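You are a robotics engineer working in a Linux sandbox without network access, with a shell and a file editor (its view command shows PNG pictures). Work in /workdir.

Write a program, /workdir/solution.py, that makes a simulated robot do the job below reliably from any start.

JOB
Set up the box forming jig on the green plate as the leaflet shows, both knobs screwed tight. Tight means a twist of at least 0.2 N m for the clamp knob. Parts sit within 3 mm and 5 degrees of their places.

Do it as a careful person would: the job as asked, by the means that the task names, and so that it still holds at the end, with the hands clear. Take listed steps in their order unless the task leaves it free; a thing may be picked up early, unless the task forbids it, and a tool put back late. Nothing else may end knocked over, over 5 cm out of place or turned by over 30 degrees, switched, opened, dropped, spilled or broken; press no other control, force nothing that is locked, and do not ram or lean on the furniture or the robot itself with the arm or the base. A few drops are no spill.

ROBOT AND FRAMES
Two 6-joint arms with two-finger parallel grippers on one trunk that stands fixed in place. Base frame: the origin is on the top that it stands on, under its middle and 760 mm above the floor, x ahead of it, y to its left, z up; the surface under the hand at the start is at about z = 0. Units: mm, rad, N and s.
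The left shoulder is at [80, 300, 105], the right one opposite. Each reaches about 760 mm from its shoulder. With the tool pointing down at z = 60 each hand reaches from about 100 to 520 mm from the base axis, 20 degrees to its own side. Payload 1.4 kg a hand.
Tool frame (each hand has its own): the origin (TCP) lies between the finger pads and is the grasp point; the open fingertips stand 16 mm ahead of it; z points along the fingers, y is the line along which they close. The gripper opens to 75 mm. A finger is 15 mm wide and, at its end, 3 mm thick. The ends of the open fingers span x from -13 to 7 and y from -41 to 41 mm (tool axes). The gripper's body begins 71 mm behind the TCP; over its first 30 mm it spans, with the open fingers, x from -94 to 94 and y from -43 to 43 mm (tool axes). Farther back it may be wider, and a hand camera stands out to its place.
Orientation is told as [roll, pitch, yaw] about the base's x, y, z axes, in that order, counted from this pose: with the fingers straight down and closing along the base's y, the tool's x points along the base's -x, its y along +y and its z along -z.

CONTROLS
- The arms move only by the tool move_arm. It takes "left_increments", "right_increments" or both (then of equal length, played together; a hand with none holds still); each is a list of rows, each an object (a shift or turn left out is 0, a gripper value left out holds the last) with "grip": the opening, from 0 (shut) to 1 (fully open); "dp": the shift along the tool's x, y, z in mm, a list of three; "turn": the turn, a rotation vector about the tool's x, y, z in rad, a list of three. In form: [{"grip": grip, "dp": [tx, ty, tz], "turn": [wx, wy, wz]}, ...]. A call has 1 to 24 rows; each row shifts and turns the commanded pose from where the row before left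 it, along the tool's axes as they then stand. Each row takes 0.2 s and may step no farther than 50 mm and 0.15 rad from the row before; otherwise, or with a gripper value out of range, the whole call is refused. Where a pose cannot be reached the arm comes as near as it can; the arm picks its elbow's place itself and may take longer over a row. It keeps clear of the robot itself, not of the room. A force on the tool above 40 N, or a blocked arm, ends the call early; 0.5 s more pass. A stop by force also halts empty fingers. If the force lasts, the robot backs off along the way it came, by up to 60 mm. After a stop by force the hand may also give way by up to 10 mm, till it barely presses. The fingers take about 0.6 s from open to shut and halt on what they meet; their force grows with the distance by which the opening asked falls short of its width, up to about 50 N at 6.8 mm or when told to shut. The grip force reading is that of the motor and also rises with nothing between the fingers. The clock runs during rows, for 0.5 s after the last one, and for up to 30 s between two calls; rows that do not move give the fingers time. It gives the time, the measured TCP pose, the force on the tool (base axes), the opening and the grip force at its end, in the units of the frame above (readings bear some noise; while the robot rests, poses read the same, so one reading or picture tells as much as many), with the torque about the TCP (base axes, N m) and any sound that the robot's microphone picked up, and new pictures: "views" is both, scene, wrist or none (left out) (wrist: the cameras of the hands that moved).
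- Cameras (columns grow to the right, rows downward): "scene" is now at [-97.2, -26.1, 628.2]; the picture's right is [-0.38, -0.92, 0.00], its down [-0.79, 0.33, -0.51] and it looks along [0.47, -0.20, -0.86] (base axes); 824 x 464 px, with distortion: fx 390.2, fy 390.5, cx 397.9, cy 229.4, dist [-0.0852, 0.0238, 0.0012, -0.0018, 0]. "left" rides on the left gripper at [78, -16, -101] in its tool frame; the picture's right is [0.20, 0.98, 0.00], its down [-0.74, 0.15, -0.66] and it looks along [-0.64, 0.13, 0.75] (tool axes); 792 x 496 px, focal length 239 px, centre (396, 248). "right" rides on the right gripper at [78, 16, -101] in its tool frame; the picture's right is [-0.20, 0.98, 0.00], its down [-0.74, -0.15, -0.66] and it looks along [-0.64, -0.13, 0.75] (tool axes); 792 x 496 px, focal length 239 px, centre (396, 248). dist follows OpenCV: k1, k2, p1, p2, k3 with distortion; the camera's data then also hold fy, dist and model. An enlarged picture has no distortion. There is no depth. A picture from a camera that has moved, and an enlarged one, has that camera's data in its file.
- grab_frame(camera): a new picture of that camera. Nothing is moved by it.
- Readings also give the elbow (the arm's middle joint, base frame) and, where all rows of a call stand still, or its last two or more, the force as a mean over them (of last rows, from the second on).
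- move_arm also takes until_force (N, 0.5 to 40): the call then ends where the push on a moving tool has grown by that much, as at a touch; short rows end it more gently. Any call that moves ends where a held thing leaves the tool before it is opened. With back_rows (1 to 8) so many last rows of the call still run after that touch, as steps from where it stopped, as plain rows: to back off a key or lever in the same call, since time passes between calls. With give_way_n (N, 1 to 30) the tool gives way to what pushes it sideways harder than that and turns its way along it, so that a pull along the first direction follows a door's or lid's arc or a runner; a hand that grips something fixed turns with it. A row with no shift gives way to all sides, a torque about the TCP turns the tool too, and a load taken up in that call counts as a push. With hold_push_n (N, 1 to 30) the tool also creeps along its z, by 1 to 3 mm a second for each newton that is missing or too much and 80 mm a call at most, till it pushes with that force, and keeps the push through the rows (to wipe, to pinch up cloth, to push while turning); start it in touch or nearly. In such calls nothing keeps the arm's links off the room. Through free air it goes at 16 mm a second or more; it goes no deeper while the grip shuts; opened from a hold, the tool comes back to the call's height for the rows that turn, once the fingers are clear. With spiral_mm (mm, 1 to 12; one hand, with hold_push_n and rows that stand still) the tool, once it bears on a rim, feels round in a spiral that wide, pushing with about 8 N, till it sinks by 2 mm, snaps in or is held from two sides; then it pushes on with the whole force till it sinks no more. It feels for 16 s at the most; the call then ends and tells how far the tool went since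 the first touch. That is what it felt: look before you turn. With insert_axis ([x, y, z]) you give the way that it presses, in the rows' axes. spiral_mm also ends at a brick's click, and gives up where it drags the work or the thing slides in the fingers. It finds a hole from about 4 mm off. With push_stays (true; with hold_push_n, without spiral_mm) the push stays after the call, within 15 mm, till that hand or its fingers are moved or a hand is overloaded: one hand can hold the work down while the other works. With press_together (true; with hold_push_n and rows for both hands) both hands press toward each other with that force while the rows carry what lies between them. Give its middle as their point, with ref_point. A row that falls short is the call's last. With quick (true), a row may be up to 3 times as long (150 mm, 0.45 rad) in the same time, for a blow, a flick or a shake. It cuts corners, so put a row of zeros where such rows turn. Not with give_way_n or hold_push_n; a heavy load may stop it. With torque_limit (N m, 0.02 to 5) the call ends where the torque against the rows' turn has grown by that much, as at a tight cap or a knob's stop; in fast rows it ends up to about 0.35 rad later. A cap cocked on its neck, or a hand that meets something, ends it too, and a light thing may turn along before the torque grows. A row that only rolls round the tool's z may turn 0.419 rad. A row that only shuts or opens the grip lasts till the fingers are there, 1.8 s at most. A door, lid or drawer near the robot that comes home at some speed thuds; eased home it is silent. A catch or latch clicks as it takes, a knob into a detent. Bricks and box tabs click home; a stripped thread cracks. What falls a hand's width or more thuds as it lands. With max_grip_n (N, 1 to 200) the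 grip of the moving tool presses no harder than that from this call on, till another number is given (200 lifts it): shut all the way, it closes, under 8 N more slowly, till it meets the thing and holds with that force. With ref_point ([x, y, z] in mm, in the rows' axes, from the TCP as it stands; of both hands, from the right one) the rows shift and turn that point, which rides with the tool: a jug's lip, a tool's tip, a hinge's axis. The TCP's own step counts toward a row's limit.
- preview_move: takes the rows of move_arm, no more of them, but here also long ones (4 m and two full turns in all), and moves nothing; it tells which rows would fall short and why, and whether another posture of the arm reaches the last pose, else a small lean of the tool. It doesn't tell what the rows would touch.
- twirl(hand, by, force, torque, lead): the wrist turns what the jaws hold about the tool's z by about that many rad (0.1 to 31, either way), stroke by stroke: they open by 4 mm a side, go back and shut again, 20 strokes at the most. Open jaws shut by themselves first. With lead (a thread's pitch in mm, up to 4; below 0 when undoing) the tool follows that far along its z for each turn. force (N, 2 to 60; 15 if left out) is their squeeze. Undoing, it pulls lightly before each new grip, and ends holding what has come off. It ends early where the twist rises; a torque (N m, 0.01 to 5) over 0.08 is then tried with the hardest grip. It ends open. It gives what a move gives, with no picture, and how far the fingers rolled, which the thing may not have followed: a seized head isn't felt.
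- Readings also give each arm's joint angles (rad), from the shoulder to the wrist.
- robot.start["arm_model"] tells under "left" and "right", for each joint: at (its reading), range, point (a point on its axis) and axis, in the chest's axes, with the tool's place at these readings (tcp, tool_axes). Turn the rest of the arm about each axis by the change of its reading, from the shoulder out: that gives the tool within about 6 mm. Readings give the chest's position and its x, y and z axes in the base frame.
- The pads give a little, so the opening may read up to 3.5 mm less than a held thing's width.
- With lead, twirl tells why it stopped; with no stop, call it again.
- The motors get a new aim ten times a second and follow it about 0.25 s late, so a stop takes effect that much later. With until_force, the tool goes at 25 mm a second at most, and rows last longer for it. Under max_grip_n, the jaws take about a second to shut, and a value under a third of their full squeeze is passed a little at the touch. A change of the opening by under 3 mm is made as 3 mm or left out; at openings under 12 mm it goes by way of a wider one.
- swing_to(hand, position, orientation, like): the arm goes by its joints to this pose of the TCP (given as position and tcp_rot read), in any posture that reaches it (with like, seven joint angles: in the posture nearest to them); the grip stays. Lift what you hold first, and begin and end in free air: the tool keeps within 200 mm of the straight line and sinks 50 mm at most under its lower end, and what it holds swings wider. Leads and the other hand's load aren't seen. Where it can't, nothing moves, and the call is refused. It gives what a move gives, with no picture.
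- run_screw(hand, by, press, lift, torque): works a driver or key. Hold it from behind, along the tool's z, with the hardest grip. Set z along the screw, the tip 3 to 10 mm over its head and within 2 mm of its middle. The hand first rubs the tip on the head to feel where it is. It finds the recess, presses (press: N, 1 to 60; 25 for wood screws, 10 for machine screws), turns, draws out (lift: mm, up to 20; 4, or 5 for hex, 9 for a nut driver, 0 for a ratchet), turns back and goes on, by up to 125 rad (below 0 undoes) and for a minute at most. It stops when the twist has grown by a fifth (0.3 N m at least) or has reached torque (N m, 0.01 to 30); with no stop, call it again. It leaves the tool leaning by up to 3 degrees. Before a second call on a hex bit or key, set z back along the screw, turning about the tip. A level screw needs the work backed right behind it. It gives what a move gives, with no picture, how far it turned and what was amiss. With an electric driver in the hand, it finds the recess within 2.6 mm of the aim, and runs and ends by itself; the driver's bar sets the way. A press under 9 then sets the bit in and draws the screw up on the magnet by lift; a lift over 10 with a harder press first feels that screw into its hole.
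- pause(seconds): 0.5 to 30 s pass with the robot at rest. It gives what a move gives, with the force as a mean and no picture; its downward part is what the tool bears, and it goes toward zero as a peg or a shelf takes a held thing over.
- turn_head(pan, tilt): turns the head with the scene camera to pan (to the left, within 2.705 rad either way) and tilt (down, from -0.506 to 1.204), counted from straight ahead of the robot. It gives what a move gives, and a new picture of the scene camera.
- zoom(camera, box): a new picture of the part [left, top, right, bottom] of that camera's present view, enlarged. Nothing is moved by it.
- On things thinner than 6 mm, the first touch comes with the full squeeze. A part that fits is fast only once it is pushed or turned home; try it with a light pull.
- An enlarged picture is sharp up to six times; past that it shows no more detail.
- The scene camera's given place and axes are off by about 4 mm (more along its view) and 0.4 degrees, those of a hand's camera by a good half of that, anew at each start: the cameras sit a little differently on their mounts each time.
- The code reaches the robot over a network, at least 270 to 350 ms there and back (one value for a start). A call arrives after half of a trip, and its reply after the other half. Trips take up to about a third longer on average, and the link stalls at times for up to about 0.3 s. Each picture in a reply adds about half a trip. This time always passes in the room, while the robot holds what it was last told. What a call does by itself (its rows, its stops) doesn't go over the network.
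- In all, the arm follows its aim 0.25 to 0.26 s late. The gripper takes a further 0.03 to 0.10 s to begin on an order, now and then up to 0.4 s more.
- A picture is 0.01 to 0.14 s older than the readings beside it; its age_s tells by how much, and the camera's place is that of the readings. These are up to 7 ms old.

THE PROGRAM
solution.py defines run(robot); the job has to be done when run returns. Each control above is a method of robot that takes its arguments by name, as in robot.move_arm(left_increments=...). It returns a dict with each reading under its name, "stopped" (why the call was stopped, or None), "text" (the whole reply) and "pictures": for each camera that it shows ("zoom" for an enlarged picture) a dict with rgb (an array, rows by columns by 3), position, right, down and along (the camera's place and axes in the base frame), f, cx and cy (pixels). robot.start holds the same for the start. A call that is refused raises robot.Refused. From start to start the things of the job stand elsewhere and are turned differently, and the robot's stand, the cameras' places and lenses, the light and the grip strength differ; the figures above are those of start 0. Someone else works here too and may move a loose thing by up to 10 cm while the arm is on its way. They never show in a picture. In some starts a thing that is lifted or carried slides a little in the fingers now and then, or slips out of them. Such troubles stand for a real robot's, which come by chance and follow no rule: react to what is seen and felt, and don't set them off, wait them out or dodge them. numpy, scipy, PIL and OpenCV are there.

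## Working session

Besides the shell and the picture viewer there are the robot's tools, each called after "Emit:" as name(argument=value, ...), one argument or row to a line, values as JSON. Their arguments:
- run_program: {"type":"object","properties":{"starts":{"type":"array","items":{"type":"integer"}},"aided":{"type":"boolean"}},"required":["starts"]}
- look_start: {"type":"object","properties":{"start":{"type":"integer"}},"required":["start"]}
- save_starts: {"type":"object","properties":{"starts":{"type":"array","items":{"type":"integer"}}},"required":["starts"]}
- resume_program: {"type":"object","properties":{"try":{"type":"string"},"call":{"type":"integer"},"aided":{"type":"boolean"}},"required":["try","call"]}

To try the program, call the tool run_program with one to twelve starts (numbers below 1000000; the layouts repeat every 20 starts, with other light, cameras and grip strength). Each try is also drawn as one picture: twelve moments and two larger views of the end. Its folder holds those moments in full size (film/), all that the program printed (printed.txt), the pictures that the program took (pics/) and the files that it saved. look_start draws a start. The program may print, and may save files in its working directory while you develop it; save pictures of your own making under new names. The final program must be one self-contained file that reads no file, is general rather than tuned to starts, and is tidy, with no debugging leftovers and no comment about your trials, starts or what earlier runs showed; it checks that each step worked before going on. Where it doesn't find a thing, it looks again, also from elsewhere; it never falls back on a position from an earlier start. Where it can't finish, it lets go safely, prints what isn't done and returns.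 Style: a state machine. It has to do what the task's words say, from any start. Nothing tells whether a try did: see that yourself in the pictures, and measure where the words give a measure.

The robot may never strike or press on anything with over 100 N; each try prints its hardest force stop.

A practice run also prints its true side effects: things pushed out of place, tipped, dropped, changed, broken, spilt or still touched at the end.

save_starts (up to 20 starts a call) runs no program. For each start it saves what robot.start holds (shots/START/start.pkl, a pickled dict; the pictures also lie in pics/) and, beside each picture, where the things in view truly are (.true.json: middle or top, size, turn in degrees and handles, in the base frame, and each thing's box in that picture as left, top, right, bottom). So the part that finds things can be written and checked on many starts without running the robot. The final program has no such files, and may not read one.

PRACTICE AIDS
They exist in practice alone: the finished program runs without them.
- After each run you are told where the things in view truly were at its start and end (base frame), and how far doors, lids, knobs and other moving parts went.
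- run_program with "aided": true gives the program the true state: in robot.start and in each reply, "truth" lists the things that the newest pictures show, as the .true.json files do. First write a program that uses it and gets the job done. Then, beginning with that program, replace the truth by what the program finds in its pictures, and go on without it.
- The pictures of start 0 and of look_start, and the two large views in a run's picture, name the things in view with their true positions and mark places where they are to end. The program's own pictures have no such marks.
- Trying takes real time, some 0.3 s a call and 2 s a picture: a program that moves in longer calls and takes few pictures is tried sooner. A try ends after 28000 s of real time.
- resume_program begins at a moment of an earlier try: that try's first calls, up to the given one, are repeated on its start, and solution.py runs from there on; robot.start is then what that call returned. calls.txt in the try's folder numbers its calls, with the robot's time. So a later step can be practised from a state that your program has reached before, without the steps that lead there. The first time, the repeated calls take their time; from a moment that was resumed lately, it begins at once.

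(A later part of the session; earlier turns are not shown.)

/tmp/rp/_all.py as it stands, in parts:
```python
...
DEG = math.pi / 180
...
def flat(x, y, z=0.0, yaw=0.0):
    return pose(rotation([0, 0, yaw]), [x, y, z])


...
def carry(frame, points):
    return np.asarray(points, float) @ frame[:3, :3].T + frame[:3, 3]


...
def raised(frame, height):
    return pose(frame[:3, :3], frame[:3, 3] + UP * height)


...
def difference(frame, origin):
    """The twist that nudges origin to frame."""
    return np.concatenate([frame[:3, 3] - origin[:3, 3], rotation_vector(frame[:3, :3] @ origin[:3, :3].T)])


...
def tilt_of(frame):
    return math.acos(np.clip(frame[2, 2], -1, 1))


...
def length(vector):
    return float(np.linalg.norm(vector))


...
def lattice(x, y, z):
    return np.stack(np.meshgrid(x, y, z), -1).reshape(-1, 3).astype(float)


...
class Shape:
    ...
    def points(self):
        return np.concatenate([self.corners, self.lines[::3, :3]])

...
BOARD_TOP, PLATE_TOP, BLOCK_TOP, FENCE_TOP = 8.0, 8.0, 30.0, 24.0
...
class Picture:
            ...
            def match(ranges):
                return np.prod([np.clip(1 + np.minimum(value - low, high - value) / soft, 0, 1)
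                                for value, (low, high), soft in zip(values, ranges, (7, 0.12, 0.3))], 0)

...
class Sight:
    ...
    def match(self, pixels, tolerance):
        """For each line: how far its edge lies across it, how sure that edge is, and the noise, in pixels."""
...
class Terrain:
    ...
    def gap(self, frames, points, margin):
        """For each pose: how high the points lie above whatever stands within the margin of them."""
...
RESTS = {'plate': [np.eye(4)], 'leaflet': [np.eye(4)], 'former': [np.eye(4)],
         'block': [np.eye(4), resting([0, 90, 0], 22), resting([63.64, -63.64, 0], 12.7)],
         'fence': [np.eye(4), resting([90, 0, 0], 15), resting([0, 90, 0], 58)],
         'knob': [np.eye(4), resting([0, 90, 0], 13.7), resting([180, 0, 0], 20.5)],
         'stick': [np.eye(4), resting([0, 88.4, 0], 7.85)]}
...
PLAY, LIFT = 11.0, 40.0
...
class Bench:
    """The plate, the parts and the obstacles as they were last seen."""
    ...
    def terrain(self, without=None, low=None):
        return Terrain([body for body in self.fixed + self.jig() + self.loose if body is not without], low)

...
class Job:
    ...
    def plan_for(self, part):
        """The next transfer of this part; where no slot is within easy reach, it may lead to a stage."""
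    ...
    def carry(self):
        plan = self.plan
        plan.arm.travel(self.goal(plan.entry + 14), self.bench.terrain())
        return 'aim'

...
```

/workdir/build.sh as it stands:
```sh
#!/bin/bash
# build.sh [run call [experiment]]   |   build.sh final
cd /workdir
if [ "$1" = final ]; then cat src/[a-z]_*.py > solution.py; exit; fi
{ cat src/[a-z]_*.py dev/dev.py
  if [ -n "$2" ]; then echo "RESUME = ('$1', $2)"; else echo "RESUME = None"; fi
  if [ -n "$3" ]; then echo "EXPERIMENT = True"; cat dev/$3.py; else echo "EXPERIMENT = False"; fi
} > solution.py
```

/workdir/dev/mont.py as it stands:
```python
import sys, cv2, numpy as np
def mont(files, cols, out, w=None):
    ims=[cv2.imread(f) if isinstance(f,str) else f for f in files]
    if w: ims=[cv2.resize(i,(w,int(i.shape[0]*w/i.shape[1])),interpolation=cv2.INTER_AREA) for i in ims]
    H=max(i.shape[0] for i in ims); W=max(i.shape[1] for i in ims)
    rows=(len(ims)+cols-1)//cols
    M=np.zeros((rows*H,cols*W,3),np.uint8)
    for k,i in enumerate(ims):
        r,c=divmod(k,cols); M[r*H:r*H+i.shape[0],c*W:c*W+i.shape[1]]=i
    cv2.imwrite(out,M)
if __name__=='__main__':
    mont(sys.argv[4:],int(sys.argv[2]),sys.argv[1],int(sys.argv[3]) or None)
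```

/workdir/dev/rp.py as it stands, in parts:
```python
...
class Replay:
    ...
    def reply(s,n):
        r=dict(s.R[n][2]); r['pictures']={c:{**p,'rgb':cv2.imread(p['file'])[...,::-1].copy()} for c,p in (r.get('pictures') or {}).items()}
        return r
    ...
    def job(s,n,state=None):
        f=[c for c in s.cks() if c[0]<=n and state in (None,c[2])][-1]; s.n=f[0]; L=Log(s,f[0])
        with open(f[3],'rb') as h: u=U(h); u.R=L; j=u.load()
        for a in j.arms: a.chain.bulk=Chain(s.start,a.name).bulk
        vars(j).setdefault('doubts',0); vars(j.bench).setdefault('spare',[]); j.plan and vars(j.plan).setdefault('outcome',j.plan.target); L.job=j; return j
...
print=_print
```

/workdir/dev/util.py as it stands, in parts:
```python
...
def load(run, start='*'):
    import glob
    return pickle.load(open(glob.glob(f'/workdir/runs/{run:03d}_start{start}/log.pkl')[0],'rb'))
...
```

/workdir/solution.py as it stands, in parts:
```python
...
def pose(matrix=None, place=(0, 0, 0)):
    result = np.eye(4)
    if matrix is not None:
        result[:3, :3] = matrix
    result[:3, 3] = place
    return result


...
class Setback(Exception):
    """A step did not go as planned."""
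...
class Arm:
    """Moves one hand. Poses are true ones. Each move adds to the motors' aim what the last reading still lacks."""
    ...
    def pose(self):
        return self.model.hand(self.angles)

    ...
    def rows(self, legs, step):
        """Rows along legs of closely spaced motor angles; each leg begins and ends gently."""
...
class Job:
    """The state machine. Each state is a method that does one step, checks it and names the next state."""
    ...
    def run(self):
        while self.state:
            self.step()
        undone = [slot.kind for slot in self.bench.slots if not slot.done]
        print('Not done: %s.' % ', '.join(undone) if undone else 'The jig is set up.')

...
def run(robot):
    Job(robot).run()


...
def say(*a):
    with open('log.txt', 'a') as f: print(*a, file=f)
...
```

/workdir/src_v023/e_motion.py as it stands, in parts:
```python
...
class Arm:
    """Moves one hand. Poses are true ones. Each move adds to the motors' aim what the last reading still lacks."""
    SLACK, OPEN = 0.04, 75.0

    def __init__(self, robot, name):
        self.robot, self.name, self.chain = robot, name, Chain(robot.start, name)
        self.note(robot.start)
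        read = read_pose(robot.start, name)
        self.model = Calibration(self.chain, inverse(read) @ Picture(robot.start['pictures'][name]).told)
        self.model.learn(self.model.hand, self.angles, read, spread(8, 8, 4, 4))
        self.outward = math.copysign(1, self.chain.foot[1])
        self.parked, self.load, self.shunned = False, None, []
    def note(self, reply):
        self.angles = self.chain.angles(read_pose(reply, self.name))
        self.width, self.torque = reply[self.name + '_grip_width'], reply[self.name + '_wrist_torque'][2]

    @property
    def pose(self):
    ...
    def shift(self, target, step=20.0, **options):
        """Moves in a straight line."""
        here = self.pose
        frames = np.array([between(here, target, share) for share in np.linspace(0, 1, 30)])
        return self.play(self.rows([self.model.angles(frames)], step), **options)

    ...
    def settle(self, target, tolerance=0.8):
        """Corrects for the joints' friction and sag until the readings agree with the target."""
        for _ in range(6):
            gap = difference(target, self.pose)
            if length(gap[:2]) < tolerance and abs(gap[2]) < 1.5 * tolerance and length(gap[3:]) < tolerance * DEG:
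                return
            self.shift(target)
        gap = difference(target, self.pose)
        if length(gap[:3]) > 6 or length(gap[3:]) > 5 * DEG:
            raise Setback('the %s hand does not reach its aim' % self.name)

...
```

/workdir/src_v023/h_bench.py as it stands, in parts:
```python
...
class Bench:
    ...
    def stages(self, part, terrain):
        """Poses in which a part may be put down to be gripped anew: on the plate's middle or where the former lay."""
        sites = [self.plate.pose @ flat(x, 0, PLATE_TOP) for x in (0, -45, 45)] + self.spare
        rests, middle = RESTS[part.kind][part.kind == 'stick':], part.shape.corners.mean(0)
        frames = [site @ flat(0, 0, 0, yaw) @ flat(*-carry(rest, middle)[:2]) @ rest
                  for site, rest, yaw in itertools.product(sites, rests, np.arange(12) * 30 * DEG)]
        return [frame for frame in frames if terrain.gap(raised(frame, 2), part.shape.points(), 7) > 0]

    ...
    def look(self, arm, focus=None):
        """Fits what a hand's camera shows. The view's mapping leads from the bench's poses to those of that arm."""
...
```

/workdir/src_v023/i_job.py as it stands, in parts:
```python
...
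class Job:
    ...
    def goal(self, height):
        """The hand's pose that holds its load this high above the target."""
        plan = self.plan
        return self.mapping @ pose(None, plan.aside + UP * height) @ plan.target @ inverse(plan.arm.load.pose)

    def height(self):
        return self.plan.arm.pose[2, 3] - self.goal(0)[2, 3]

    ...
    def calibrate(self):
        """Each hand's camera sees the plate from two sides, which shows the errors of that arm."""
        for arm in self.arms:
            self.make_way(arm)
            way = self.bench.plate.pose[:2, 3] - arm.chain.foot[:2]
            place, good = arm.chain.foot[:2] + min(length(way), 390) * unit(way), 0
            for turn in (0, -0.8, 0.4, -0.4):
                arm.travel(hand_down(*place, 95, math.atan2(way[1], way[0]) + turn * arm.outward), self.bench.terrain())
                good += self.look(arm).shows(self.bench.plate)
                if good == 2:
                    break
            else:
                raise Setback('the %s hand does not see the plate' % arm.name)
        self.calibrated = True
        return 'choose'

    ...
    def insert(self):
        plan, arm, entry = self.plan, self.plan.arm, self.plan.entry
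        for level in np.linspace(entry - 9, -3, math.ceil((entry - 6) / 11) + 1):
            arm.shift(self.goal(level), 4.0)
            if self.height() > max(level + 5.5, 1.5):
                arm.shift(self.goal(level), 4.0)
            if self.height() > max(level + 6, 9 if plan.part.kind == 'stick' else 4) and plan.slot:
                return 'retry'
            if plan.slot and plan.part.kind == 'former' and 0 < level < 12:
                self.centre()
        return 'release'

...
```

```bash
cd /workdir; cat src/b_shapes.py | sed -n 95,293p
```

```text
    def colour(self):
        return np.bincount(self.spots[:, 6].astype(int)).argmax()

    def join(self, other, frame):
        """Adds another shape at this pose, which must be upright if that shape has turned surfaces."""
        for _, _, _, points in other.solids:
            self.solid(carry(frame, points))
        lines, spots, lathes = other.lines.copy(), other.spots.copy(), other.lathes.copy()
        for table, vectors in ((lines, (3, 8, 11)), (spots, (3,)), (lathes, ())):
            table[:, :3] = carry(frame, table[:, :3])
            for i in vectors:
                table[:, i:i + 3] = table[:, i:i + 3] @ frame[:3, :3].T
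        self.lines, self.spots = np.concatenate([self.lines, lines]), np.concatenate([self.spots, spots])
        self.lathes = np.concatenate([self.lathes, lathes])

    def lines_from(self, eye):
        """Rows of point, direction, stripe width and weight of the lines that face the eye."""
        toward = unit(eye - self.lines[:, :3])
        facing = np.maximum((toward * self.lines[:, 8:11]).sum(1), (toward * self.lines[:, 11:14]).sum(1))
        result = [self.lines[facing > 0.08, :8]]
        x, y, z, radius, slope, weight = self.lathes.T
        cosine = (radius + slope * (eye[2] - z)) / np.maximum(np.hypot(eye[0] - x, eye[1] - y), 1e-6)
        for side in (-1, 1) if len(z) else ():
            turn = np.arctan2(eye[1] - y, eye[0] - x) + side * np.arccos(np.clip(cosine, -1, 1))
            out = np.stack([np.cos(turn), np.sin(turn), 0 * turn], 1)
            points = np.stack([x, y, z], 1) + radius[:, None] * out
            way = unit(np.cross(out - slope[:, None] * UP, eye - points))
            rows = np.column_stack([points, way, 0 * z, weight])[np.abs(cosine) < 1]
            run = np.cumsum(np.linalg.norm(np.cross(np.diff(rows[:, :3], axis=0), unit(eye)), axis=1))
            result.append(rows[1:][np.diff(run // 1.5, prepend=-1) > 0])
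        return np.concatenate(result)


def rectangle(x, y):
    return [(-x, -y), (x, -y), (x, y), (-x, y)]


BOARD_TOP, PLATE_TOP, BLOCK_TOP, FENCE_TOP = 8.0, 8.0, 30.0, 24.0
PINS = [(a * x, b * y) for x, y in ((75, 65), (100, 40), (40, 71)) for a in (-1, 1) for b in (-1, 1)]
STUDS = [(0, -71), (0, 71)]
SOCKET = (123.6, 0)
PIN_TOP, STUD_TOP, SOCKET_TOP = 22.6, 38.5, 32.6


def plate_shape():
    shape = Shape()
    shape.box((-137, 137), (-90, 90), (0, PLATE_TOP - 0.5))
    shape.prism(rectangle(136.8, 89.7), 0, PLATE_TOP - 0.7, (0.5, 0, 0), pitch=6)
    marks = [(x, y, PLATE_TOP) for x, y in rectangle(88.7, 53.7)]
    for start, end in zip(marks, marks[1:] + marks[:1]):
        shape.line(start, end, (UP, UP), 1.5, stripe=1.5)
    shape.post(*SOCKET, 12, (PLATE_TOP, SOCKET_TOP - 0.3))
    shape.ring(*SOCKET, SOCKET_TOP, 12.05, wall=True)
    shape.ring(*SOCKET, SOCKET_TOP, 8.6)
    for places, top in ((PINS, PIN_TOP), (STUDS, STUD_TOP)):
        for x, y in places:
            shape.ring(x, y, top, 1.95)
            shape.lathe(x, y, [(PLATE_TOP + 2, 2.85), (top - 5, 2.85)], 0.5)
            shape.post(x, y, 2.6, (PLATE_TOP, top - 0.5))
    shape.paint('green', lattice([-130, -115, 115, 130], [-82, -55, -28, 28, 55, 82], [PLATE_TOP]), UP)
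    shape.paint('green', lattice([-60, 0, 60], [-30, 30], [PLATE_TOP]), UP)
    shape.paint('yellow', circle(10.3, SOCKET_TOP, 10) + [*SOCKET, 0], UP)
    return shape


def block_shape():
    shape = Shape()
    shape.box((-21.7, 21.7), (4.3, 21.7), (0, BLOCK_TOP - 0.3))
    shape.box((4.3, 21.7), (-21.7, 21.7), (0, BLOCK_TOP - 0.3))
    outer, inner = 21.76, 4.2
    outline = [(outer, -outer), (outer, outer), (-outer, outer), (-outer, inner), (inner, inner), (inner, -outer)]
    shape.prism(outline, 0, BLOCK_TOP, (1, 0.7, 0.5), pitch=2.5)
    for x, y in ((-12, 13), (13, -12)):
        shape.ring(x, y, BLOCK_TOP, 3.75)
        shape.ring(x, y, 0, 3.75, -1)
    for swap in ([0, 1, 2], [1, 0, 2]):
        for z, facing in ((0, -1), (BLOCK_TOP, 1)):
            shape.paint('orange', lattice([-19, -4, 6, 18], [7, 19], [z])[:, swap], UP * facing)
            shape.paint('hole', np.array([[-12, 13, z]] * 2)[:, swap], UP * facing)
        for points, normal in ((lattice([-18, 0, 18], [22], [5, 25]), [0, 1, 0]),
                               (lattice([-18, -4], [4], [5, 25]), [0, -1, 0]),
                               (lattice([-22], [13], [5, 25]), [-1, 0, 0])):
            shape.paint('orange', points[:, swap], np.array(normal)[swap])
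    return shape


def fence_shape():
    shape = Shape()
    shape.box((-57.7, 57.7), (-14.7, 14.7), (0, FENCE_TOP - 0.3))
    shape.prism(rectangle(57.9, 14.82), 0, FENCE_TOP - 0.2, (1, 0.5, 0.3))
    for x in (-40, 0, 40):
        shape.ring(x, 0, FENCE_TOP, 3.73)
        shape.paint('hole', [(x, 0, FENCE_TOP)] * 3, UP)
    shape.paint('bright', lattice([-53, -30, -10, 10, 30, 53], [-10, 10], [FENCE_TOP]), UP)
    for side in (-1, 1):
        shape.paint('bright', lattice([-50, 0, 50], [15 * side], [12]), [0, side, 0])
    return shape


def knob_shape():
    shape = Shape()
    shape.post(0, 0, 12, (8, 20))
    shape.post(0, 0, 8, (0, 8))
    turns = np.arange(48) * math.pi / 24
    radius = 12.92 - 0.6 * np.cos(8 * turns)
    out = np.stack([np.cos(turns), np.sin(turns), 0 * turns], 1)
    way = unit(np.cross(UP, out) * radius[:, None] + out * (4.8 * np.sin(8 * turns))[:, None])
    for z, facing, weight in ((20.2, 1, 1.0), (7.5, -1, 0.7)):
        shape.add(out * radius[:, None] + UP * z, way, (UP * facing, np.cross(way, UP)), weight)
    shape.lathe(0, 0, [(0, 8.6), (8, 8.6)])
    shape.lathe(0, 0, [(9, 13.2), (19, 13.2)], 0.6)
    shape.ring(0, 0, 0, 8.6, -1, wall=True)
    shape.paint('dark', np.concatenate([circle(10.5, 20.2, 10), circle(5, 20.2, 4)]), UP)
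    shape.paint('dark', np.concatenate([circle(11, 7.5, 8), circle(6, 0, 6)]), -UP)
    shape.paint_round('dark', 12.5, [14])
    shape.paint_round('dark', 8.6, [2])
    return shape


def former_shape():
    shape = Shape()
    shape.box((-88.4, 88.4), (-53.4, 53.4), (0, 17.7))
    shape.prism(rectangle(88.65, 53.65), 0, 18.0, (1, 0.5, 0.5), pitch=4)
    shape.box((-37, 37), (-9.4, 9.4), (18, 49))
    shape.prism(rectangle(37.4, 9.8), 18.2, 49.4, (0.3, 0.2, 0.5), pitch=4)
    shape.paint('blue', lattice([-82, -60, 60, 82], [-47, -16, 16, 47], [18]), UP)
    shape.paint('red', lattice(np.linspace(-32, 32, 5), [-4, 4], [50]), UP)
    return shape


def stick_shape():
    """Where it stands upright, its tip is sunk in a cup or in the socket."""
    shape = Shape()
    shape.sunk = 12.0
    shape.solid([*circle(4.6, 0.3, 12), *circle(7.6, 6, 12), *circle(7.6, 78, 12)])
    shape.solid([*circle(10, 78, 12), *circle(10, 94, 12), *circle(5, 100, 12)])
    dome = [(94 + 7.7 * math.sin(turn), 10.5 * math.cos(turn)) for turn in np.linspace(0, math.pi / 2, 30)]
    shape.lathe(0, 0, [(0, 5), (6, 8), (70, 8), (78, 10.5), *dome])
    out = circle(1, 0, 32)
    shape.add(5 * out, np.cross(UP, out), (-UP, unit(2 * out - 0.8 * UP)), 2.0)
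    shape.paint_round('yellow', 5.5, [10, 28, 40, 52, 64])
    shape.paint_round('yellow', 8, [80, 97])
    return shape


def leaflet_shape():
    """A sheet with eight panels that leans back, away from its lower edge."""
    sheet, shape, leaning = Shape(), Shape(), pose(rotation([0, -60 * DEG, 0])) @ flat(151, 0)
    sheet.prism(rectangle(151, 210.6), -1, 0, (1, 0, 0), pitch=8)
    for x in (118.5, -12.5, -144):
        sheet.line((x, -201.5, 0), (x, 201.5, 0), (UP, UP), 0.5, pitch=12)
    for y in np.linspace(-201.5, 201.5, 5):
        sheet.line((-144, y, 0), (118.5, y, 0), (UP, UP), 0.5, pitch=12)
    sheet.paint('paper', lattice([-132, -30, -2, 85], [-186, -135, -85, -34, 16, 67, 117, 168, 205], [0]), UP)
    sheet.paint('green', lattice([34, 44], [130, 140, 150, 160, 170], [0]), UP)
    shape.join(sheet, leaning)
    shape.solid([*carry(leaning, lattice([-151, 151], [-213, 213], [-0.5])), *lattice([190], [-213, 213], [0])])
    return shape


SHAPES = {'plate': plate_shape(), 'block': block_shape(), 'fence': fence_shape(), 'knob': knob_shape(),
          'former': former_shape(), 'stick': stick_shape(), 'leaflet': leaflet_shape()}


def stand_shape(feet):
    """The head's pole and the feet of the arms."""
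    shape = Shape()
    shape.post(0, 0, 55, (0, 25))
    shape.solid([*circle(30, 0, 12), *circle(30, 300, 12) - [100, 0, 0]])
    for x, y, _ in feet:
        shape.box((x - 38, x + 38), (y - 102, y + 102), (0, 12))
        shape.post(x, y, 46, (0, 130))
    return shape


def finger_points(opening, side):
    z = np.array([16, 12, 8, 4, 0, -5, -11, -18, -26, -35, -45, -55, -66])
    back, thick = np.interp(-z, [-16, 43, 66], [-7, -49, -70]), np.interp(-z, [-16, 11, 55], [3, 9, 27])
    return np.concatenate([np.column_stack([7 + share * (back - 7), side * (opening / 2 + outer * thick), z])
                           for share in np.linspace(0, 1, 5) for outer in (0, 1)])


def hand_points(opening):
    """Points all over the fingers, the gripper's body, its camera and the wrist, in the tool's frame."""
    wide = max(45, opening / 2 + 29)
    rings = [circle(radius, z, 16) - [44, 0, 0] for radius, z in ((50, -100), (70, -145), (70, -200))]
    return np.concatenate([finger_points(opening, -1), finger_points(opening, 1), *rings,
                           lattice(np.linspace(-94, 10, 9), np.linspace(-wide, wide, 9), [-67]),
                           lattice(np.linspace(20, 102, 6), np.linspace(-32, 32, 5), [-90])])


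def hand_shape(opening):
    """What the hand hides from its own camera."""
    shape = Shape()
    for side in (-1, 1):
        shape.solid(np.concatenate([finger_points(opening + wider, side) for wider in (-1.5, 4)]) + [0.5, 0, 1.5])
    shape.box((-94, 11), (-opening / 2 - 32, opening / 2 + 32), (-170, -66))
    return shape
```

```bash
cd /workdir; ls runs/023_start118/pics | tail -5; ls runs/023_start118 | grep -v -E '^(ck|v[0-9]|s[0-9])'; cat runs/023_start118/printed.txt | tail -30 | cut -c1-250; cat shots/3/pics/000_scene.true.json | head -c 900; for r in 118 93; do grep -A24 '^== former' runs/023_start$r/log.txt | cut -c1-230 | tail -18; done
```

```text
562_zoom.png
563_zoom.json
563_zoom.png
564_zoom.json
564_zoom.png
calls.txt
film
film.png
log.txt
pics
printed.txt
replies.pkl
solution.py
The jig is set up.
{"time_s": 0.0, "things": [{"name": "jig plate", "centre": [261.0, -58.0, 19.0], "size": [274.0, 180.0, 38.0], "yaw": -176.0, "tilt": 0, "foot_top_z": [0.0, 39.0], "box": [343, 151, 474, 303]}, {"name": "corner block", "centre": [201.0, 228.0, 23.0], "size": [44.0, 44.0, 30.0], "yaw": -88.0, "tilt": 0, "foot_top_z": [8.0, 38.0], "box": [213, 244, 247, 278]}, {"name": "corner block", "centre": [189.0, 151.0, 23.0], "size": [44.0, 44.0, 30.0], "yaw": 126.0, "tilt": 15, "foot_top_z": [0.0, 45.0], "box": [256, 255, 299, 285]}, {"name": "corner block", "centre": [286.0, 221.0, 23.0], "size": [44.0, 44.0, 30.0], "yaw": 0.0, "tilt": 0, "foot_top_z": [8.0, 38.0], "box": [221, 200, 254, 233]}, {"name": "corner block", "centre": [286.0, 149.0, 23.0], "size": [44.0, 44.0, 30.0], "yaw": -90.0, "tilt": 0, "foot_top_z": [8.0, 38.0], "box": [265, 196, 296, 228]}, {"name": "side fence", "centre": [344.0#458 t=985 aim
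  v459 0.5s plate 0.63/6 C [ 0.7 -0.7 -0.   0.1 -0.1 -0.2] held 0.72/108 slip [-0.7  0.4  0.5 -0.4  0.1 -0.1] off [ 0.6 -1.6 43.5 -1.1 -0.2  0.4] 
  v463 0.5s plate 0.56/6 C [-0.1 -0.   0.3  0.1 -0.1  0.1] held 0.73/108 slip [-0.8  0.4  0.5 -0.4  0.1 -0.1] off [ 0.8 -1.  33.3 -0.  -0.   0.2] 
  v465 0.6s plate 0.53/6 C [-0.2  0.3  0.2  0.  -0.1  0. ] held 0.74/108 slip [-0.8  0.4  0.5 -0.4  0.1 -0.1] off [ 0.2 -0.1 33.3 -0.  -0.   0.2] 
#465 t=992 insert
  v469 0.5s plate 0.25/7 C [ 0.2 -0.2 -0.2  0.   0.  -0.1] held 0.77/106 slip [ 0.3  0.2  0.1 -0.5  0.1 -0. ] off [ 0.7 -0.4  5.4 -0.  -0.1  0.3] 
  v474 0.4s plate 0.21/6 C [ 0.3 -0.2  0.1 -0.  -0.  -0.1] held 0.80/106 slip [ 0.3  0.2  0.  -0.4  0.1 -0. ] off [-0.1  0.4  5.5  0.2  0.2  0.1] 
  height -1.0 [1.4, 0.5, -0.1]
#475 t=1005 release
  v478 0.5s plate 0.78/8 C [-0.2  0.6 -0.1  0.  -0.   0.1] focus 0.82/111 at [ 290.3 -149.6    6.8] tilt 0.3 seat [ 1.8  0.8 -1.2  0.2 -0.3  0.1] 
#478 t=1008 choose
== stick right cost 0.8 w 21 steep 16 from [ 210.9 -443.4    9.6] to [ 288.8 -274.     8. ] slot 0.3s
#478 t=1008 approach
  v482 0.7s plate 0.68/234 C [ 0.6  0.1  0.1 -0.1  0.1  0. ] focus 0.78/160 at [ 220.2 -442.7   10.3] tilt 0.0 
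  = stick right cost 0.5 w 21 steep 15 from [ 220.2 -442.7   10.3] to [ 288.8 -274.     8. ] slot 1.1s
#482 t=1015 grip
  v486 0.6s plate 0.68/227 C [ 1.   0.6  0.  -0.   0.   0.2] focus 0.78/160 at [ 220.9 -442.5    9.9] tilt 0.0 
#490 t=1026 carry
#419 t=849 aim
  v420 0.5s plate 0.77/6 C [-0.2  0.3 -0.1 -0.1  0.1  0.2] held 0.75/109 slip [ 0.2 -0.2  0.3  0.  -0.2  0.4] off [ 2.4 -1.7 43.8 -0.5 -1.1 -0.2] 
  v425 0.4s plate 0.74/21 C [-0.2  0.1  0.  -0.   0.1 -0. ] held 0.77/109 slip [ 0.1 -0.2  0.2  0.1  0.   0.3] off [-0.3  0.2 33.2 -0.1  0.5  0.4] 
#425 t=854 insert
  v429 0.5s plate 0.77/32 C [ 0.3  0.1 -0.1  0.1  0.  -0. ] held 0.80/109 slip [ 0.  -0.2  0.3  0.3  0.4  0.2] off [ 0.9 -0.1  5.8 -0.3  0.3  0.1] 
  v436 0.5s plate 0.74/32 C [ 0.   0.4 -0.1  0.1  0.   0.1] held 0.81/109 slip [ 0.  -0.2  0.4  0.3  0.3  0.2] off [ 0.3  0.1  5.9  0.2 -0.2  0.1] 
  height -0.9 [0.3, 0.5, 2.0]
#437 t=870 release
  v440 0.5s plate 0.48/122 C [ 0.3 -0.1 -0.   0.   0.1 -0.1] focus 0.80/129 at [ 237.3 -142.4    5.6] tilt 2.5 seat [ 1.5  0.4 -2.4 -2.4 -0.4  0.2] 
#440 t=873 choose
== stick right cost 0.5 w 21 steep 15 from [ 210.5 -448.1    8.2] to [ 359.3 -139.8    8. ] slot 0.3s
#440 t=873 approach
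  v444 0.6s plate 0.75/97 C [ 0.3  0.7  0.2 -0.1 -0.3  0. ] focus 0.78/156 at [ 210.4 -448.6    7.8] tilt 0.0 
  = stick right cost 0.5 w 21 steep 15 from [ 210.4 -448.6    7.8] to [ 359.3 -139.8    8. ] slot 1.1s
#444 t=879 grip
  v447 0.6s plate 0.76/96 C [ 0.6  0.6  0.1 -0.1 -0.2  0.1] focus 0.79/156 at [ 210.1 -448.5    7.9] tilt 0.0 
#451 t=889 carry
#452 t=892 aim
```

```bash
cd /workdir; cat > /tmp/q4.py <<'E'
exec(open('/workdir/dev/rp.py').read())
for d in sorted(glob.glob('/workdir/runs/02[0-3]_*')):
    L=open(d+'/log.txt').read().split('\n')
    idx=[i for i,l in enumerate(L) if l.startswith('== former')]
    if not idx or not os.path.exists(d+'/replies.pkl'): continue
    i=idx[-1]; hand=L[i].split()[2]
    j=next((k for k in range(i,len(L)) if re.match(r'#\d+ t=\d+ release',L[k])),None)
    if not j: continue
    n=int(L[j].split()[0][1:]); off=[l for l in L[i:j] if ' off ' in l][-1]; m=int(off.split()[0][1:])
    seat=L[j+1].split('seat')[-1]
    Rr={}
    f=open(d+'/replies.pkl','rb')
    while True:
        try: q,name,k,r=pickle.load(f)
        except EOFError: break
        if name=='move_arm': Rr[q]=(k,r)
    p=lambda q: np.array(Rr[q][1][hand+'_position'])
    base=max(q for q in Rr if q<m)
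    print(d[-12:],hand,'off',off.split('off')[-1][:18],'moves',*[np.round(p(q)-p(base),1) for q in Rr if m<q<=n+1],'seat',seat[:18], 'yaw',Rr[base][1][hand+'_tcp_rot'][2])
E
python3 /tmp/q4.py
```

```text
/020_start44 right off  [0.3 1.1 7.3 0.1  moves [ 0.8  0.4 -0.1] [-0.1 -0.6 -1.5] [-0.9 -1.2 -7.4] [-0.7 -0.4 -7.1] seat  [-0.5 -1.1 -1.4 - yaw 0.176
/020_start65 right off  [ 0.4 -0.   5.2   moves [-0.6 -0.4 -6.4] [-0.2 -0.6 -6.7] seat  [-0.3 -0.9 -1.6   yaw 1.607
/020_start66 right off  [ 0.5  0.3  6.3 - moves [-0.7  0.2 -6.9] [-0.7  0.  -6.9] seat  [ 0.5 -0.2 -1.3   yaw 1.592
/020_start69 right off  [-0.4 -0.6  6.4   moves [ 0.3  0.5 -0.9] [ 1.5  1.9 -6.9] [ 1.5  2.  -7.3] seat  [ 1.2  0.2 -1.2   yaw 1.618
/020_start72 right off  [-0.2 -0.1  5.7 - moves [ 0.5  0.7 -5.6] [ 0.4  0.7 -5.5] seat  [ 0.4  0.5 -1.3   yaw 1.581
/020_start74 right off  [-0.7 -0.1  4.7 - moves [ 1.   0.4 -5.5] [ 1.2  0.6 -5.8] seat  [-0.1  0.4 -1.2   yaw 1.58
/020_start75 right off  [ 0.6 -0.3  6.3 - moves [-0.6 -0.1 -7.3] [-0.1 -0.1 -6.8] seat  [-0.2  0.2 -1.9   yaw 1.544
/020_start77 right off  [ 0.2  0.3  5.5 - moves [-0.1 -0.3 -6.2] [-0.1 -0.9 -5.3] seat  [ 0.1  0.1 -1.5   yaw 1.529
/021_start61 right off  [-0.5 -0.2  5.8 - moves [ 1.1  1.3 -4.9] [ 1.5  1.5 -3.5] seat  [ 0.7  1.1 -1.3   yaw 1.501
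/021_start68 right off  [ 0.3 -0.7  5.9   moves [-0.4  0.4  1. ] [0.2 0.1 0.6] [0.3 1.  0.7] [ 0.3  2.2 -6.8] [ 0.8  2.9 -6.4] seat  [ 0.3  0.1 -1.7   yaw -1.576
/021_start76 right off  [-0.4 -0.2  5.5 - moves [ 0.8  1.9 -5.7] [ 0.7  1.6 -5.5] seat  [ 0.3  0.7 -1.4   yaw 1.583
/021_start78 right off  [-0.2  0.6  5.4   moves [ 0.9 -1.  -6.4] [ 1.  -0.6 -6.3] seat  [ 1.1 -1.3 -1.1   yaw 1.548
/021_start79 right off  [-0.   0.1  5.3 - moves [ 0.  -1.1 -6. ] [ 0.  -0.8 -5.9] seat  [ 0.1  0.2 -1.3   yaw 1.553
/021_start92 right off  [ 0.7  0.5  7.    moves [ 0.3  0.6 -8.1] [ 0.2  0.4 -8.5] seat  [ 1.2  0.1 -1.2   yaw 1.585
/021_start95 right off  [ 0.5 -0.2  5.6   moves [ 0.   0.3 -6.6] [ 0.4 -0.2 -6.5] seat  [ 0.4  0.1 -1.6   yaw 1.543
/021_start97 right off  [-0.2 -0.4  4.2 - moves [ 0.4  0.8 -5. ] [ 0.2  0.7 -5. ] seat  [ 0.5  0.3 -1.4   yaw 1.517
023_start115 right off  [0.3 0.2 5.8 0.1  moves [ 0.3 -1.2 -6.7] [ 0.2 -1.2 -7.1] seat    #722 move_arm { yaw 1.555
023_start118 right off  [-0.1  0.4  5.5   moves [ 1.5  0.8 -6.5] [ 3.   1.  -5.6] seat  [ 1.8  0.8 -1.2   yaw 1.552
023_start135 right off  [ 0.1 -0.   5.8   moves [ 0.  -0.6 -6.4] [ 0.5 -1.2 -5.9] seat  [ 0.1 -0.6 -1.7   yaw 1.545
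/023_start80 right off  [ 0.2 -0.2  5.4 - moves [ 0.   0.4 -5.9] [ 0.9  1.6 -6.1] seat  [ 1.  -0.5 -1.9 - yaw -0.311
/023_start83 right off  [-0.   0.1  3.9   moves [ 0.3 -0.6 -5.1] [-0.5 -0.5 -5.1] seat  [ 0.2 -0.1 -2.  - yaw 0.107
/023_start90 right off  [-0.4 -0.4  4.9 - moves [ 0.9 -0.5 -6.1] [ 2.5  1.4 -6.3] seat  [ 1.1 -0.1 -1.9 - yaw 0.203
/023_start93 right off  [ 0.3  0.1  5.9   moves [ 1.6  0.5 -6.9] [ 1.1  0.8 -6.8] seat  [ 1.5  0.4 -2.4 - yaw 0.048
/023_start98 right off  [ 0.5  0.1  5.4 - moves [-0.1  0.3 -6.6] [ 1.   0.4 -6.3] seat  [ 0.7 -0.6 -1.2   yaw 1.551
```

```bash
cd /workdir; cat > /tmp/q5.py <<'E'
exec(open('/workdir/dev/rp.py').read())
import time
old=hand_points
def new(opening):
    wide = max(45, opening / 2 + 29)
    return np.concatenate([old(opening), lattice([-94],np.linspace(-wide,wide,7),[-77,-87,-97])])
def stages2(self, part, terrain, xs):
        sites = [self.plate.pose @ flat(x, 0, PLATE_TOP) for x in xs] + self.spare
        rests, middle = RESTS[part.kind][part.kind == 'stick':], part.shape.corners.mean(0)
        frames = [site @ flat(0, 0, 0, yaw) @ flat(*-carry(rest, middle)[:2]) @ rest
                  for site, rest, yaw in itertools.product(sites, rests, np.arange(12) * 30 * DEG)]
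        return [frame for frame in frames if terrain.gap(raised(frame, 2), part.shape.points(), 7) > 0]
for run,n in(('023_start98',346),('023_start118',308),('023_start115',376),('023_start115',421),('021_start78',310),('021_start97',330)):
    R=Replay(run); j=R.job(n,'grip')
    part=j.plan.part
    for name,hp,xs in(('old',old,(0,-45,45)),('new',new,(0,-45,45)),('new60',new,(0,-60,60)),('new5',new,(0,-30,30,-60,60))):
        globals()['hand_points']=hp; Bench.stages=lambda s,p,t: stages2(s,p,t,xs)
        T=j.plan_for(part)
        if not T: print(run,n,name,None); continue
        tool=T.target@T.grasp; ter=j.bench.terrain(part)
        P=new(T.width+PLAY); body=P[P[:,2]<=-40]
        print(run,n,part.kind,name,'cost %.1f'%T.cost,T.arm.name,T.target[:3,3],'tilt %.0f'%(tilt_of(T.target)/DEG),'steep %.0f'%(math.acos(-tool[2,2])/DEG),'body gap %.1f %.1f'%(ter.gap(tool,body,1),ter.gap(tool,body,6)))
E
python3 /tmp/q5.py
```

```text
023_start98 346 knob old cost 30.9 right [ 292.4 -112.1   10.1] tilt 15 steep 45 body gap -10.8 -11.6
023_start98 346 knob new cost 36.0 right [ 300.2 -113.    21.7] tilt 90 steep 0 body gap 40.3 40.2
023_start98 346 knob new60 cost 31.9 right [292.4 -97.1  10.1] tilt 15 steep 45 body gap 3.9 3.9
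023_start98 346 knob new5 cost 31.9 right [292.4 -97.1  10.1] tilt 15 steep 45 body gap 3.9 3.9
023_start118 308 knob old cost 31.2 right [ 288.4 -109.    10.1] tilt 15 steep 45 body gap -11.5 -11.5
023_start118 308 knob new cost 36.3 right [ 288.5 -141.4   21.7] tilt 90 steep 0 body gap 60.0 50.1
023_start118 308 knob new60 cost 32.1 right [288.4 -94.   10.1] tilt 15 steep 45 body gap 3.9 3.9
023_start118 308 knob new5 cost 32.1 right [288.4 -94.   10.1] tilt 15 steep 45 body gap 3.9 3.9
023_start115 376 knob old cost 40.3 right [ 286.8 -143.6   21.7] tilt 90 steep 15 body gap 34.7 34.7
023_start115 376 knob new cost 40.3 right [ 286.8 -143.6   21.7] tilt 90 steep 15 body gap 34.7 34.7
023_start115 376 knob new60 cost 40.0 right [294.6 -97.1  21.7] tilt 90 steep 15 body gap 24.9 24.9
023_start115 376 knob new5 cost 40.0 right [294.6 -97.1  21.7] tilt 90 steep 15 body gap 24.9 24.9
023_start115 421 knob old cost 19.5 right [ 283.7 -105.8   10. ] tilt 15 steep 45 body gap 14.5 14.5
023_start115 421 knob new cost 19.5 right [ 283.7 -105.8   10. ] tilt 15 steep 45 body gap 14.5 14.5
023_start115 421 knob new60 cost 19.5 right [283.7 -90.8  10. ] tilt 15 steep 45 body gap 14.5 14.5
023_start115 421 knob new5 cost 19.5 right [283.7 -90.8  10. ] tilt 15 steep 45 body gap 14.5 14.5
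021_start78 310 knob old cost 29.4 right [ 290.9 -111.9   10. ] tilt 15 steep 45 body gap -11.5 -11.5
021_start78 310 knob new cost 33.1 right [ 290.7 -144.3   21.7] tilt 90 steep 0 body gap 56.0 46.0
021_start78 310 knob new60 cost 30.4 right [291.  -96.9  10. ] tilt 15 steep 45 body gap 3.9 3.9
021_start78 310 knob new5 cost 30.4 right [291.  -96.9  10. ] tilt 15 steep 45 body gap 3.9 3.9
021_start97 330 knob old cost 19.8 right [290.1  -7.3  10. ] tilt 15 steep 30 body gap 12.1 8.2
021_start97 330 knob new cost 19.8 right [290.1  -7.3  10. ] tilt 15 steep 30 body gap 12.1 8.2
021_start97 330 knob new60 cost 18.5 right [290.    7.7  10. ] tilt 15 steep 30 body gap 8.6 8.5
021_start97 330 knob new5 cost 18.5 right [290.    7.7  10. ] tilt 15 steep 30 body gap 8.6 8.5
```

```bash
cd /workdir; python3 - <<'E'
import re
def sub(f,a,b):
    s=open(f).read(); assert s.count(a)==1,(f,a,s.count(a)); open(f,'w').write(s.replace(a,b))
sub('src/b_shapes.py',"""                           lattice(np.linspace(-94, 10, 9), np.linspace(-wide, wide, 9), [-67]),
""","""                           lattice(np.linspace(-94, 10, 9), np.linspace(-wide, wide, 9), [-67]),
                           lattice([-94], np.linspace(-wide, wide, 7), [-77, -87, -97]),
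""")
sub('src/h_bench.py',"for x in (0, -45, 45)]","for x in (0, -60, 60)]")
sub('src/e_motion.py',"    SLACK, OPEN = 0.04, 75.0\n","    SLACK, OPEN, TOUCH = 0.04, 75.0, 10.0\n")
sub('src/e_motion.py',"""reply[self.name + '_wrist_torque'][2]
""","""reply[self.name + '_wrist_torque'][2]
        self.touching = reply[self.name + '_ft_force'][2] > self.TOUCH
""")
sub('src/e_motion.py','''until the readings agree with the target."""''','''until the hand is at the target or bears on something below."""''')
sub('src/e_motion.py',"""                return
            self.shift(target)
""","""                return
            if self.touching and gap[2] < 0:
                break
            self.shift(target)
""")
sub('src/i_job.py',"""            arm.shift(self.goal(level), 4.0)
            if self.height() > max(level + 5.5, 1.5):
""","""            arm.shift(self.goal(level), 4.0)
            if arm.touching and not plan.slot:
                break
            if self.height() > max(level + 5.5, 1.5):
""")
sub('src/i_job.py',"""            self.look(arm)
            if length(difference(self.goal(0), arm.pose)[:2]) < 0.7:
                return
            arm.settle(self.goal(6), 0.6)
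""","""            arm.settle(self.goal(1.5), 0.6)
            self.look(arm)
            if length(difference(self.goal(0), arm.pose)[:2]) < 0.7:
                return
""")
E
cat > /tmp/q6.py <<'E'
exec(open('/workdir/dev/rp.py').read())
new=hand_points
def old(opening):
    P=new(opening); return P[~((P[:,0]==-94)&np.isin(P[:,2],[-77,-87,-97]))]
def stages2(self, part, terrain, xs):
        sites = [self.plate.pose @ flat(x, 0, PLATE_TOP) for x in xs] + self.spare
        rests, middle = RESTS[part.kind][part.kind == 'stick':], part.shape.corners.mean(0)
        frames = [site @ flat(0, 0, 0, yaw) @ flat(*-carry(rest, middle)[:2]) @ rest
                  for site, rest, yaw in itertools.product(sites, rests, np.arange(12) * 30 * DEG)]
        return [frame for frame in frames if terrain.gap(raised(frame, 2), part.shape.points(), 7) > 0]
cnt=0
for d in sorted(glob.glob('/workdir/runs/02[0-3]_*')):
    if not os.path.exists(d+'/replies.pkl'): continue
    try: R=Replay(os.path.basename(d))
    except Exception as e: print(d,e); continue
    L=open(d+'/log.txt').read().split('\n')
    for i,l in enumerate(L):
        m=re.match(r'  = (\w+) \w+ cost ([\d.]+)',l)
        if not m or float(m.group(2))<3 or m.group(1)=='knob' and float(m.group(2))>15: continue
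        mm=re.match(r'#(\d+) t=\d+ grip',L[i+1])
        if not mm: continue
        j=R.job(int(mm.group(1)),'grip'); part=j.plan.part; out=[]
        for hp,xs in((old,(0,-45,45)),(new,(0,-60,60))):
            globals()['hand_points']=hp; Bench.stages=lambda s,p,t: stages2(s,p,t,xs)
            T=j.plan_for(part); out.append((round(T.cost,1),bool(T.slot)) if T else None)
        cnt+=1
        if out[0]!=out[1]: print(d[-12:],mm.group(1),part.kind,'tilt %.0f'%(tilt_of(part.pose)/DEG),out,flush=True)
print(cnt)
E
timeout 560 python3 /tmp/q6.py
```

```text
023_start115 524 knob tilt 36 [(10.9, False), (10.8, False)]
20
```

```bash
cd /workdir; for d in runs/0[12][0-9]_*; do [ -f $d/log.txt ] && awk -v d=$(basename $d) '/^== /{k=$2} / grip$/{g++} /^#/{n=$1} /^!! .*(left the|not lie in)/{print d, n, k, "grip no." g, substr($0,20,70)}' $d/log.txt; done; ls runs | wc -l; grep -l "not where it was" runs/02*/log.txt | wc -l; for d in runs/02[0-9]_*; do awk -v d=$(basename $d) '/^== /{k=$2} /^#/{n=$1} /^!! Setback/{print d, n, k, substr($0,20,70)}' $d/log.txt; done | grep -v -E 'left the' | cut -c1-120
```

```text
016_start1 #549 knob grip no.10  thread: the part has left the right hand
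020_start44 #158 fence grip no.6  grip: the part has left the left hand
020_start66 #208 fence grip no.7  grip: the part has left the right hand
020_start77 #502 former grip no.11  grip: the part has left the right hand
021_start95 #313 knob grip no.8  grip: the part has left the right hand
64
4
020_start44 #97 block  approach: there is no clear way
020_start72 #198 fence  approach: the fence cannot be gripped
020_start72 #222 fence  approach: no grasp of the fence holds good
020_start72 #252 fence  approach: no grasp of the fence holds good
020_start75 #313 knob  approach: the knob is not where it was
020_start75 #325 knob  approach: the knob cannot be gripped
020_start75 #336 knob  approach: the knob is not where it was
020_start75 #349 knob  approach: the knob cannot be gripped
020_start75 #360 knob  approach: the knob cannot be gripped
020_start75 #371 knob  approach: the knob cannot be gripped
020_start75 #387 knob  approach: the knob is not where it was
020_start75 #408 knob  approach: the way is out of reach
020_start75 #416 knob  approach: the knob cannot be gripped
020_start75 #431 knob  grip: the right hand does not reach its aim
020_start75 #448 knob  approach: the knob cannot be gripped
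020_start75 #469 knob  approach: the knob cannot be gripped
020_start75 #480 knob  approach: the knob cannot be gripped
020_start75 #491 knob  approach: the knob cannot be gripped
021_start78 #599 stick  release: the stick is not where it was put
021_start95 #336 knob  grip: the right hand does not reach its aim
021_start95 #357 knob  grip: the right hand does not reach its aim
021_start95 #378 knob  grip: the right hand does not reach its aim
021_start95 #400 knob  grip: the right hand does not reach its aim
021_start95 #424 knob  grip: the right hand does not reach its aim
021_start95 #445 knob  grip: the right hand does not reach its aim
021_start95 #466 knob  grip: the right hand does not reach its aim
023_start115 #361 knob  approach: the knob is not where it was
023_start115 #421 knob  grip: stopped in row 1 (right hand): the force on the tool passed its
023_start115 #439 knob  approach: the knob is not where it was
023_start115 #494 knob  approach: the knob is not where it was
023_start135 #56 block  approach: the block is not where it was
023_start135 #321 knob  grip: the jaws have missed the knob
```

```bash
cd /workdir; cat > dev/chaos.py <<'E'


def experiment(job):
    """Practice only: lets parts fall on purpose, to try the recovery."""
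    rng = np.random.default_rng(int(abs(job.robot.start['pictures']['scene']['rgb'].astype(int).sum())))
    todo = {'lift': {'stick': 1}, 'carry': {rng.choice(['block', 'fence', 'knob', 'former']): 1}}
    say('chaos', todo)
    def drop(arm):
        say('!! INJECTED drop of', arm.load.kind, 'at', arm.pose[:3, 3])
        width, arm.load = arm.width, None
        arm.grip(width + 6); arm.grip(0)
        raise Setback('the part has left the hand (injected)')
    grip, play = Job.grip, Arm.play
    def grip2(self):
        r = grip(self)
        if todo['lift'].pop(self.plan.part.kind, 0): drop(self.plan.arm)
        return r
    def play2(self, rows, **k):
        if job.state == 'carry' and self.load and len(rows) > 3 and todo['carry'].pop(self.load.kind, 0):
            play(self, rows[:int(len(rows) * rng.uniform(0.3, 1.0)) + 1], **k); drop(self)
        return play(self, rows, **k)
    Job.grip, Arm.play = grip2, play2
    job.run()
E
./build.sh "" "" chaos; python3 -c "import ast;ast.parse(open('solution.py').read())"
```

```text
(no output)
```

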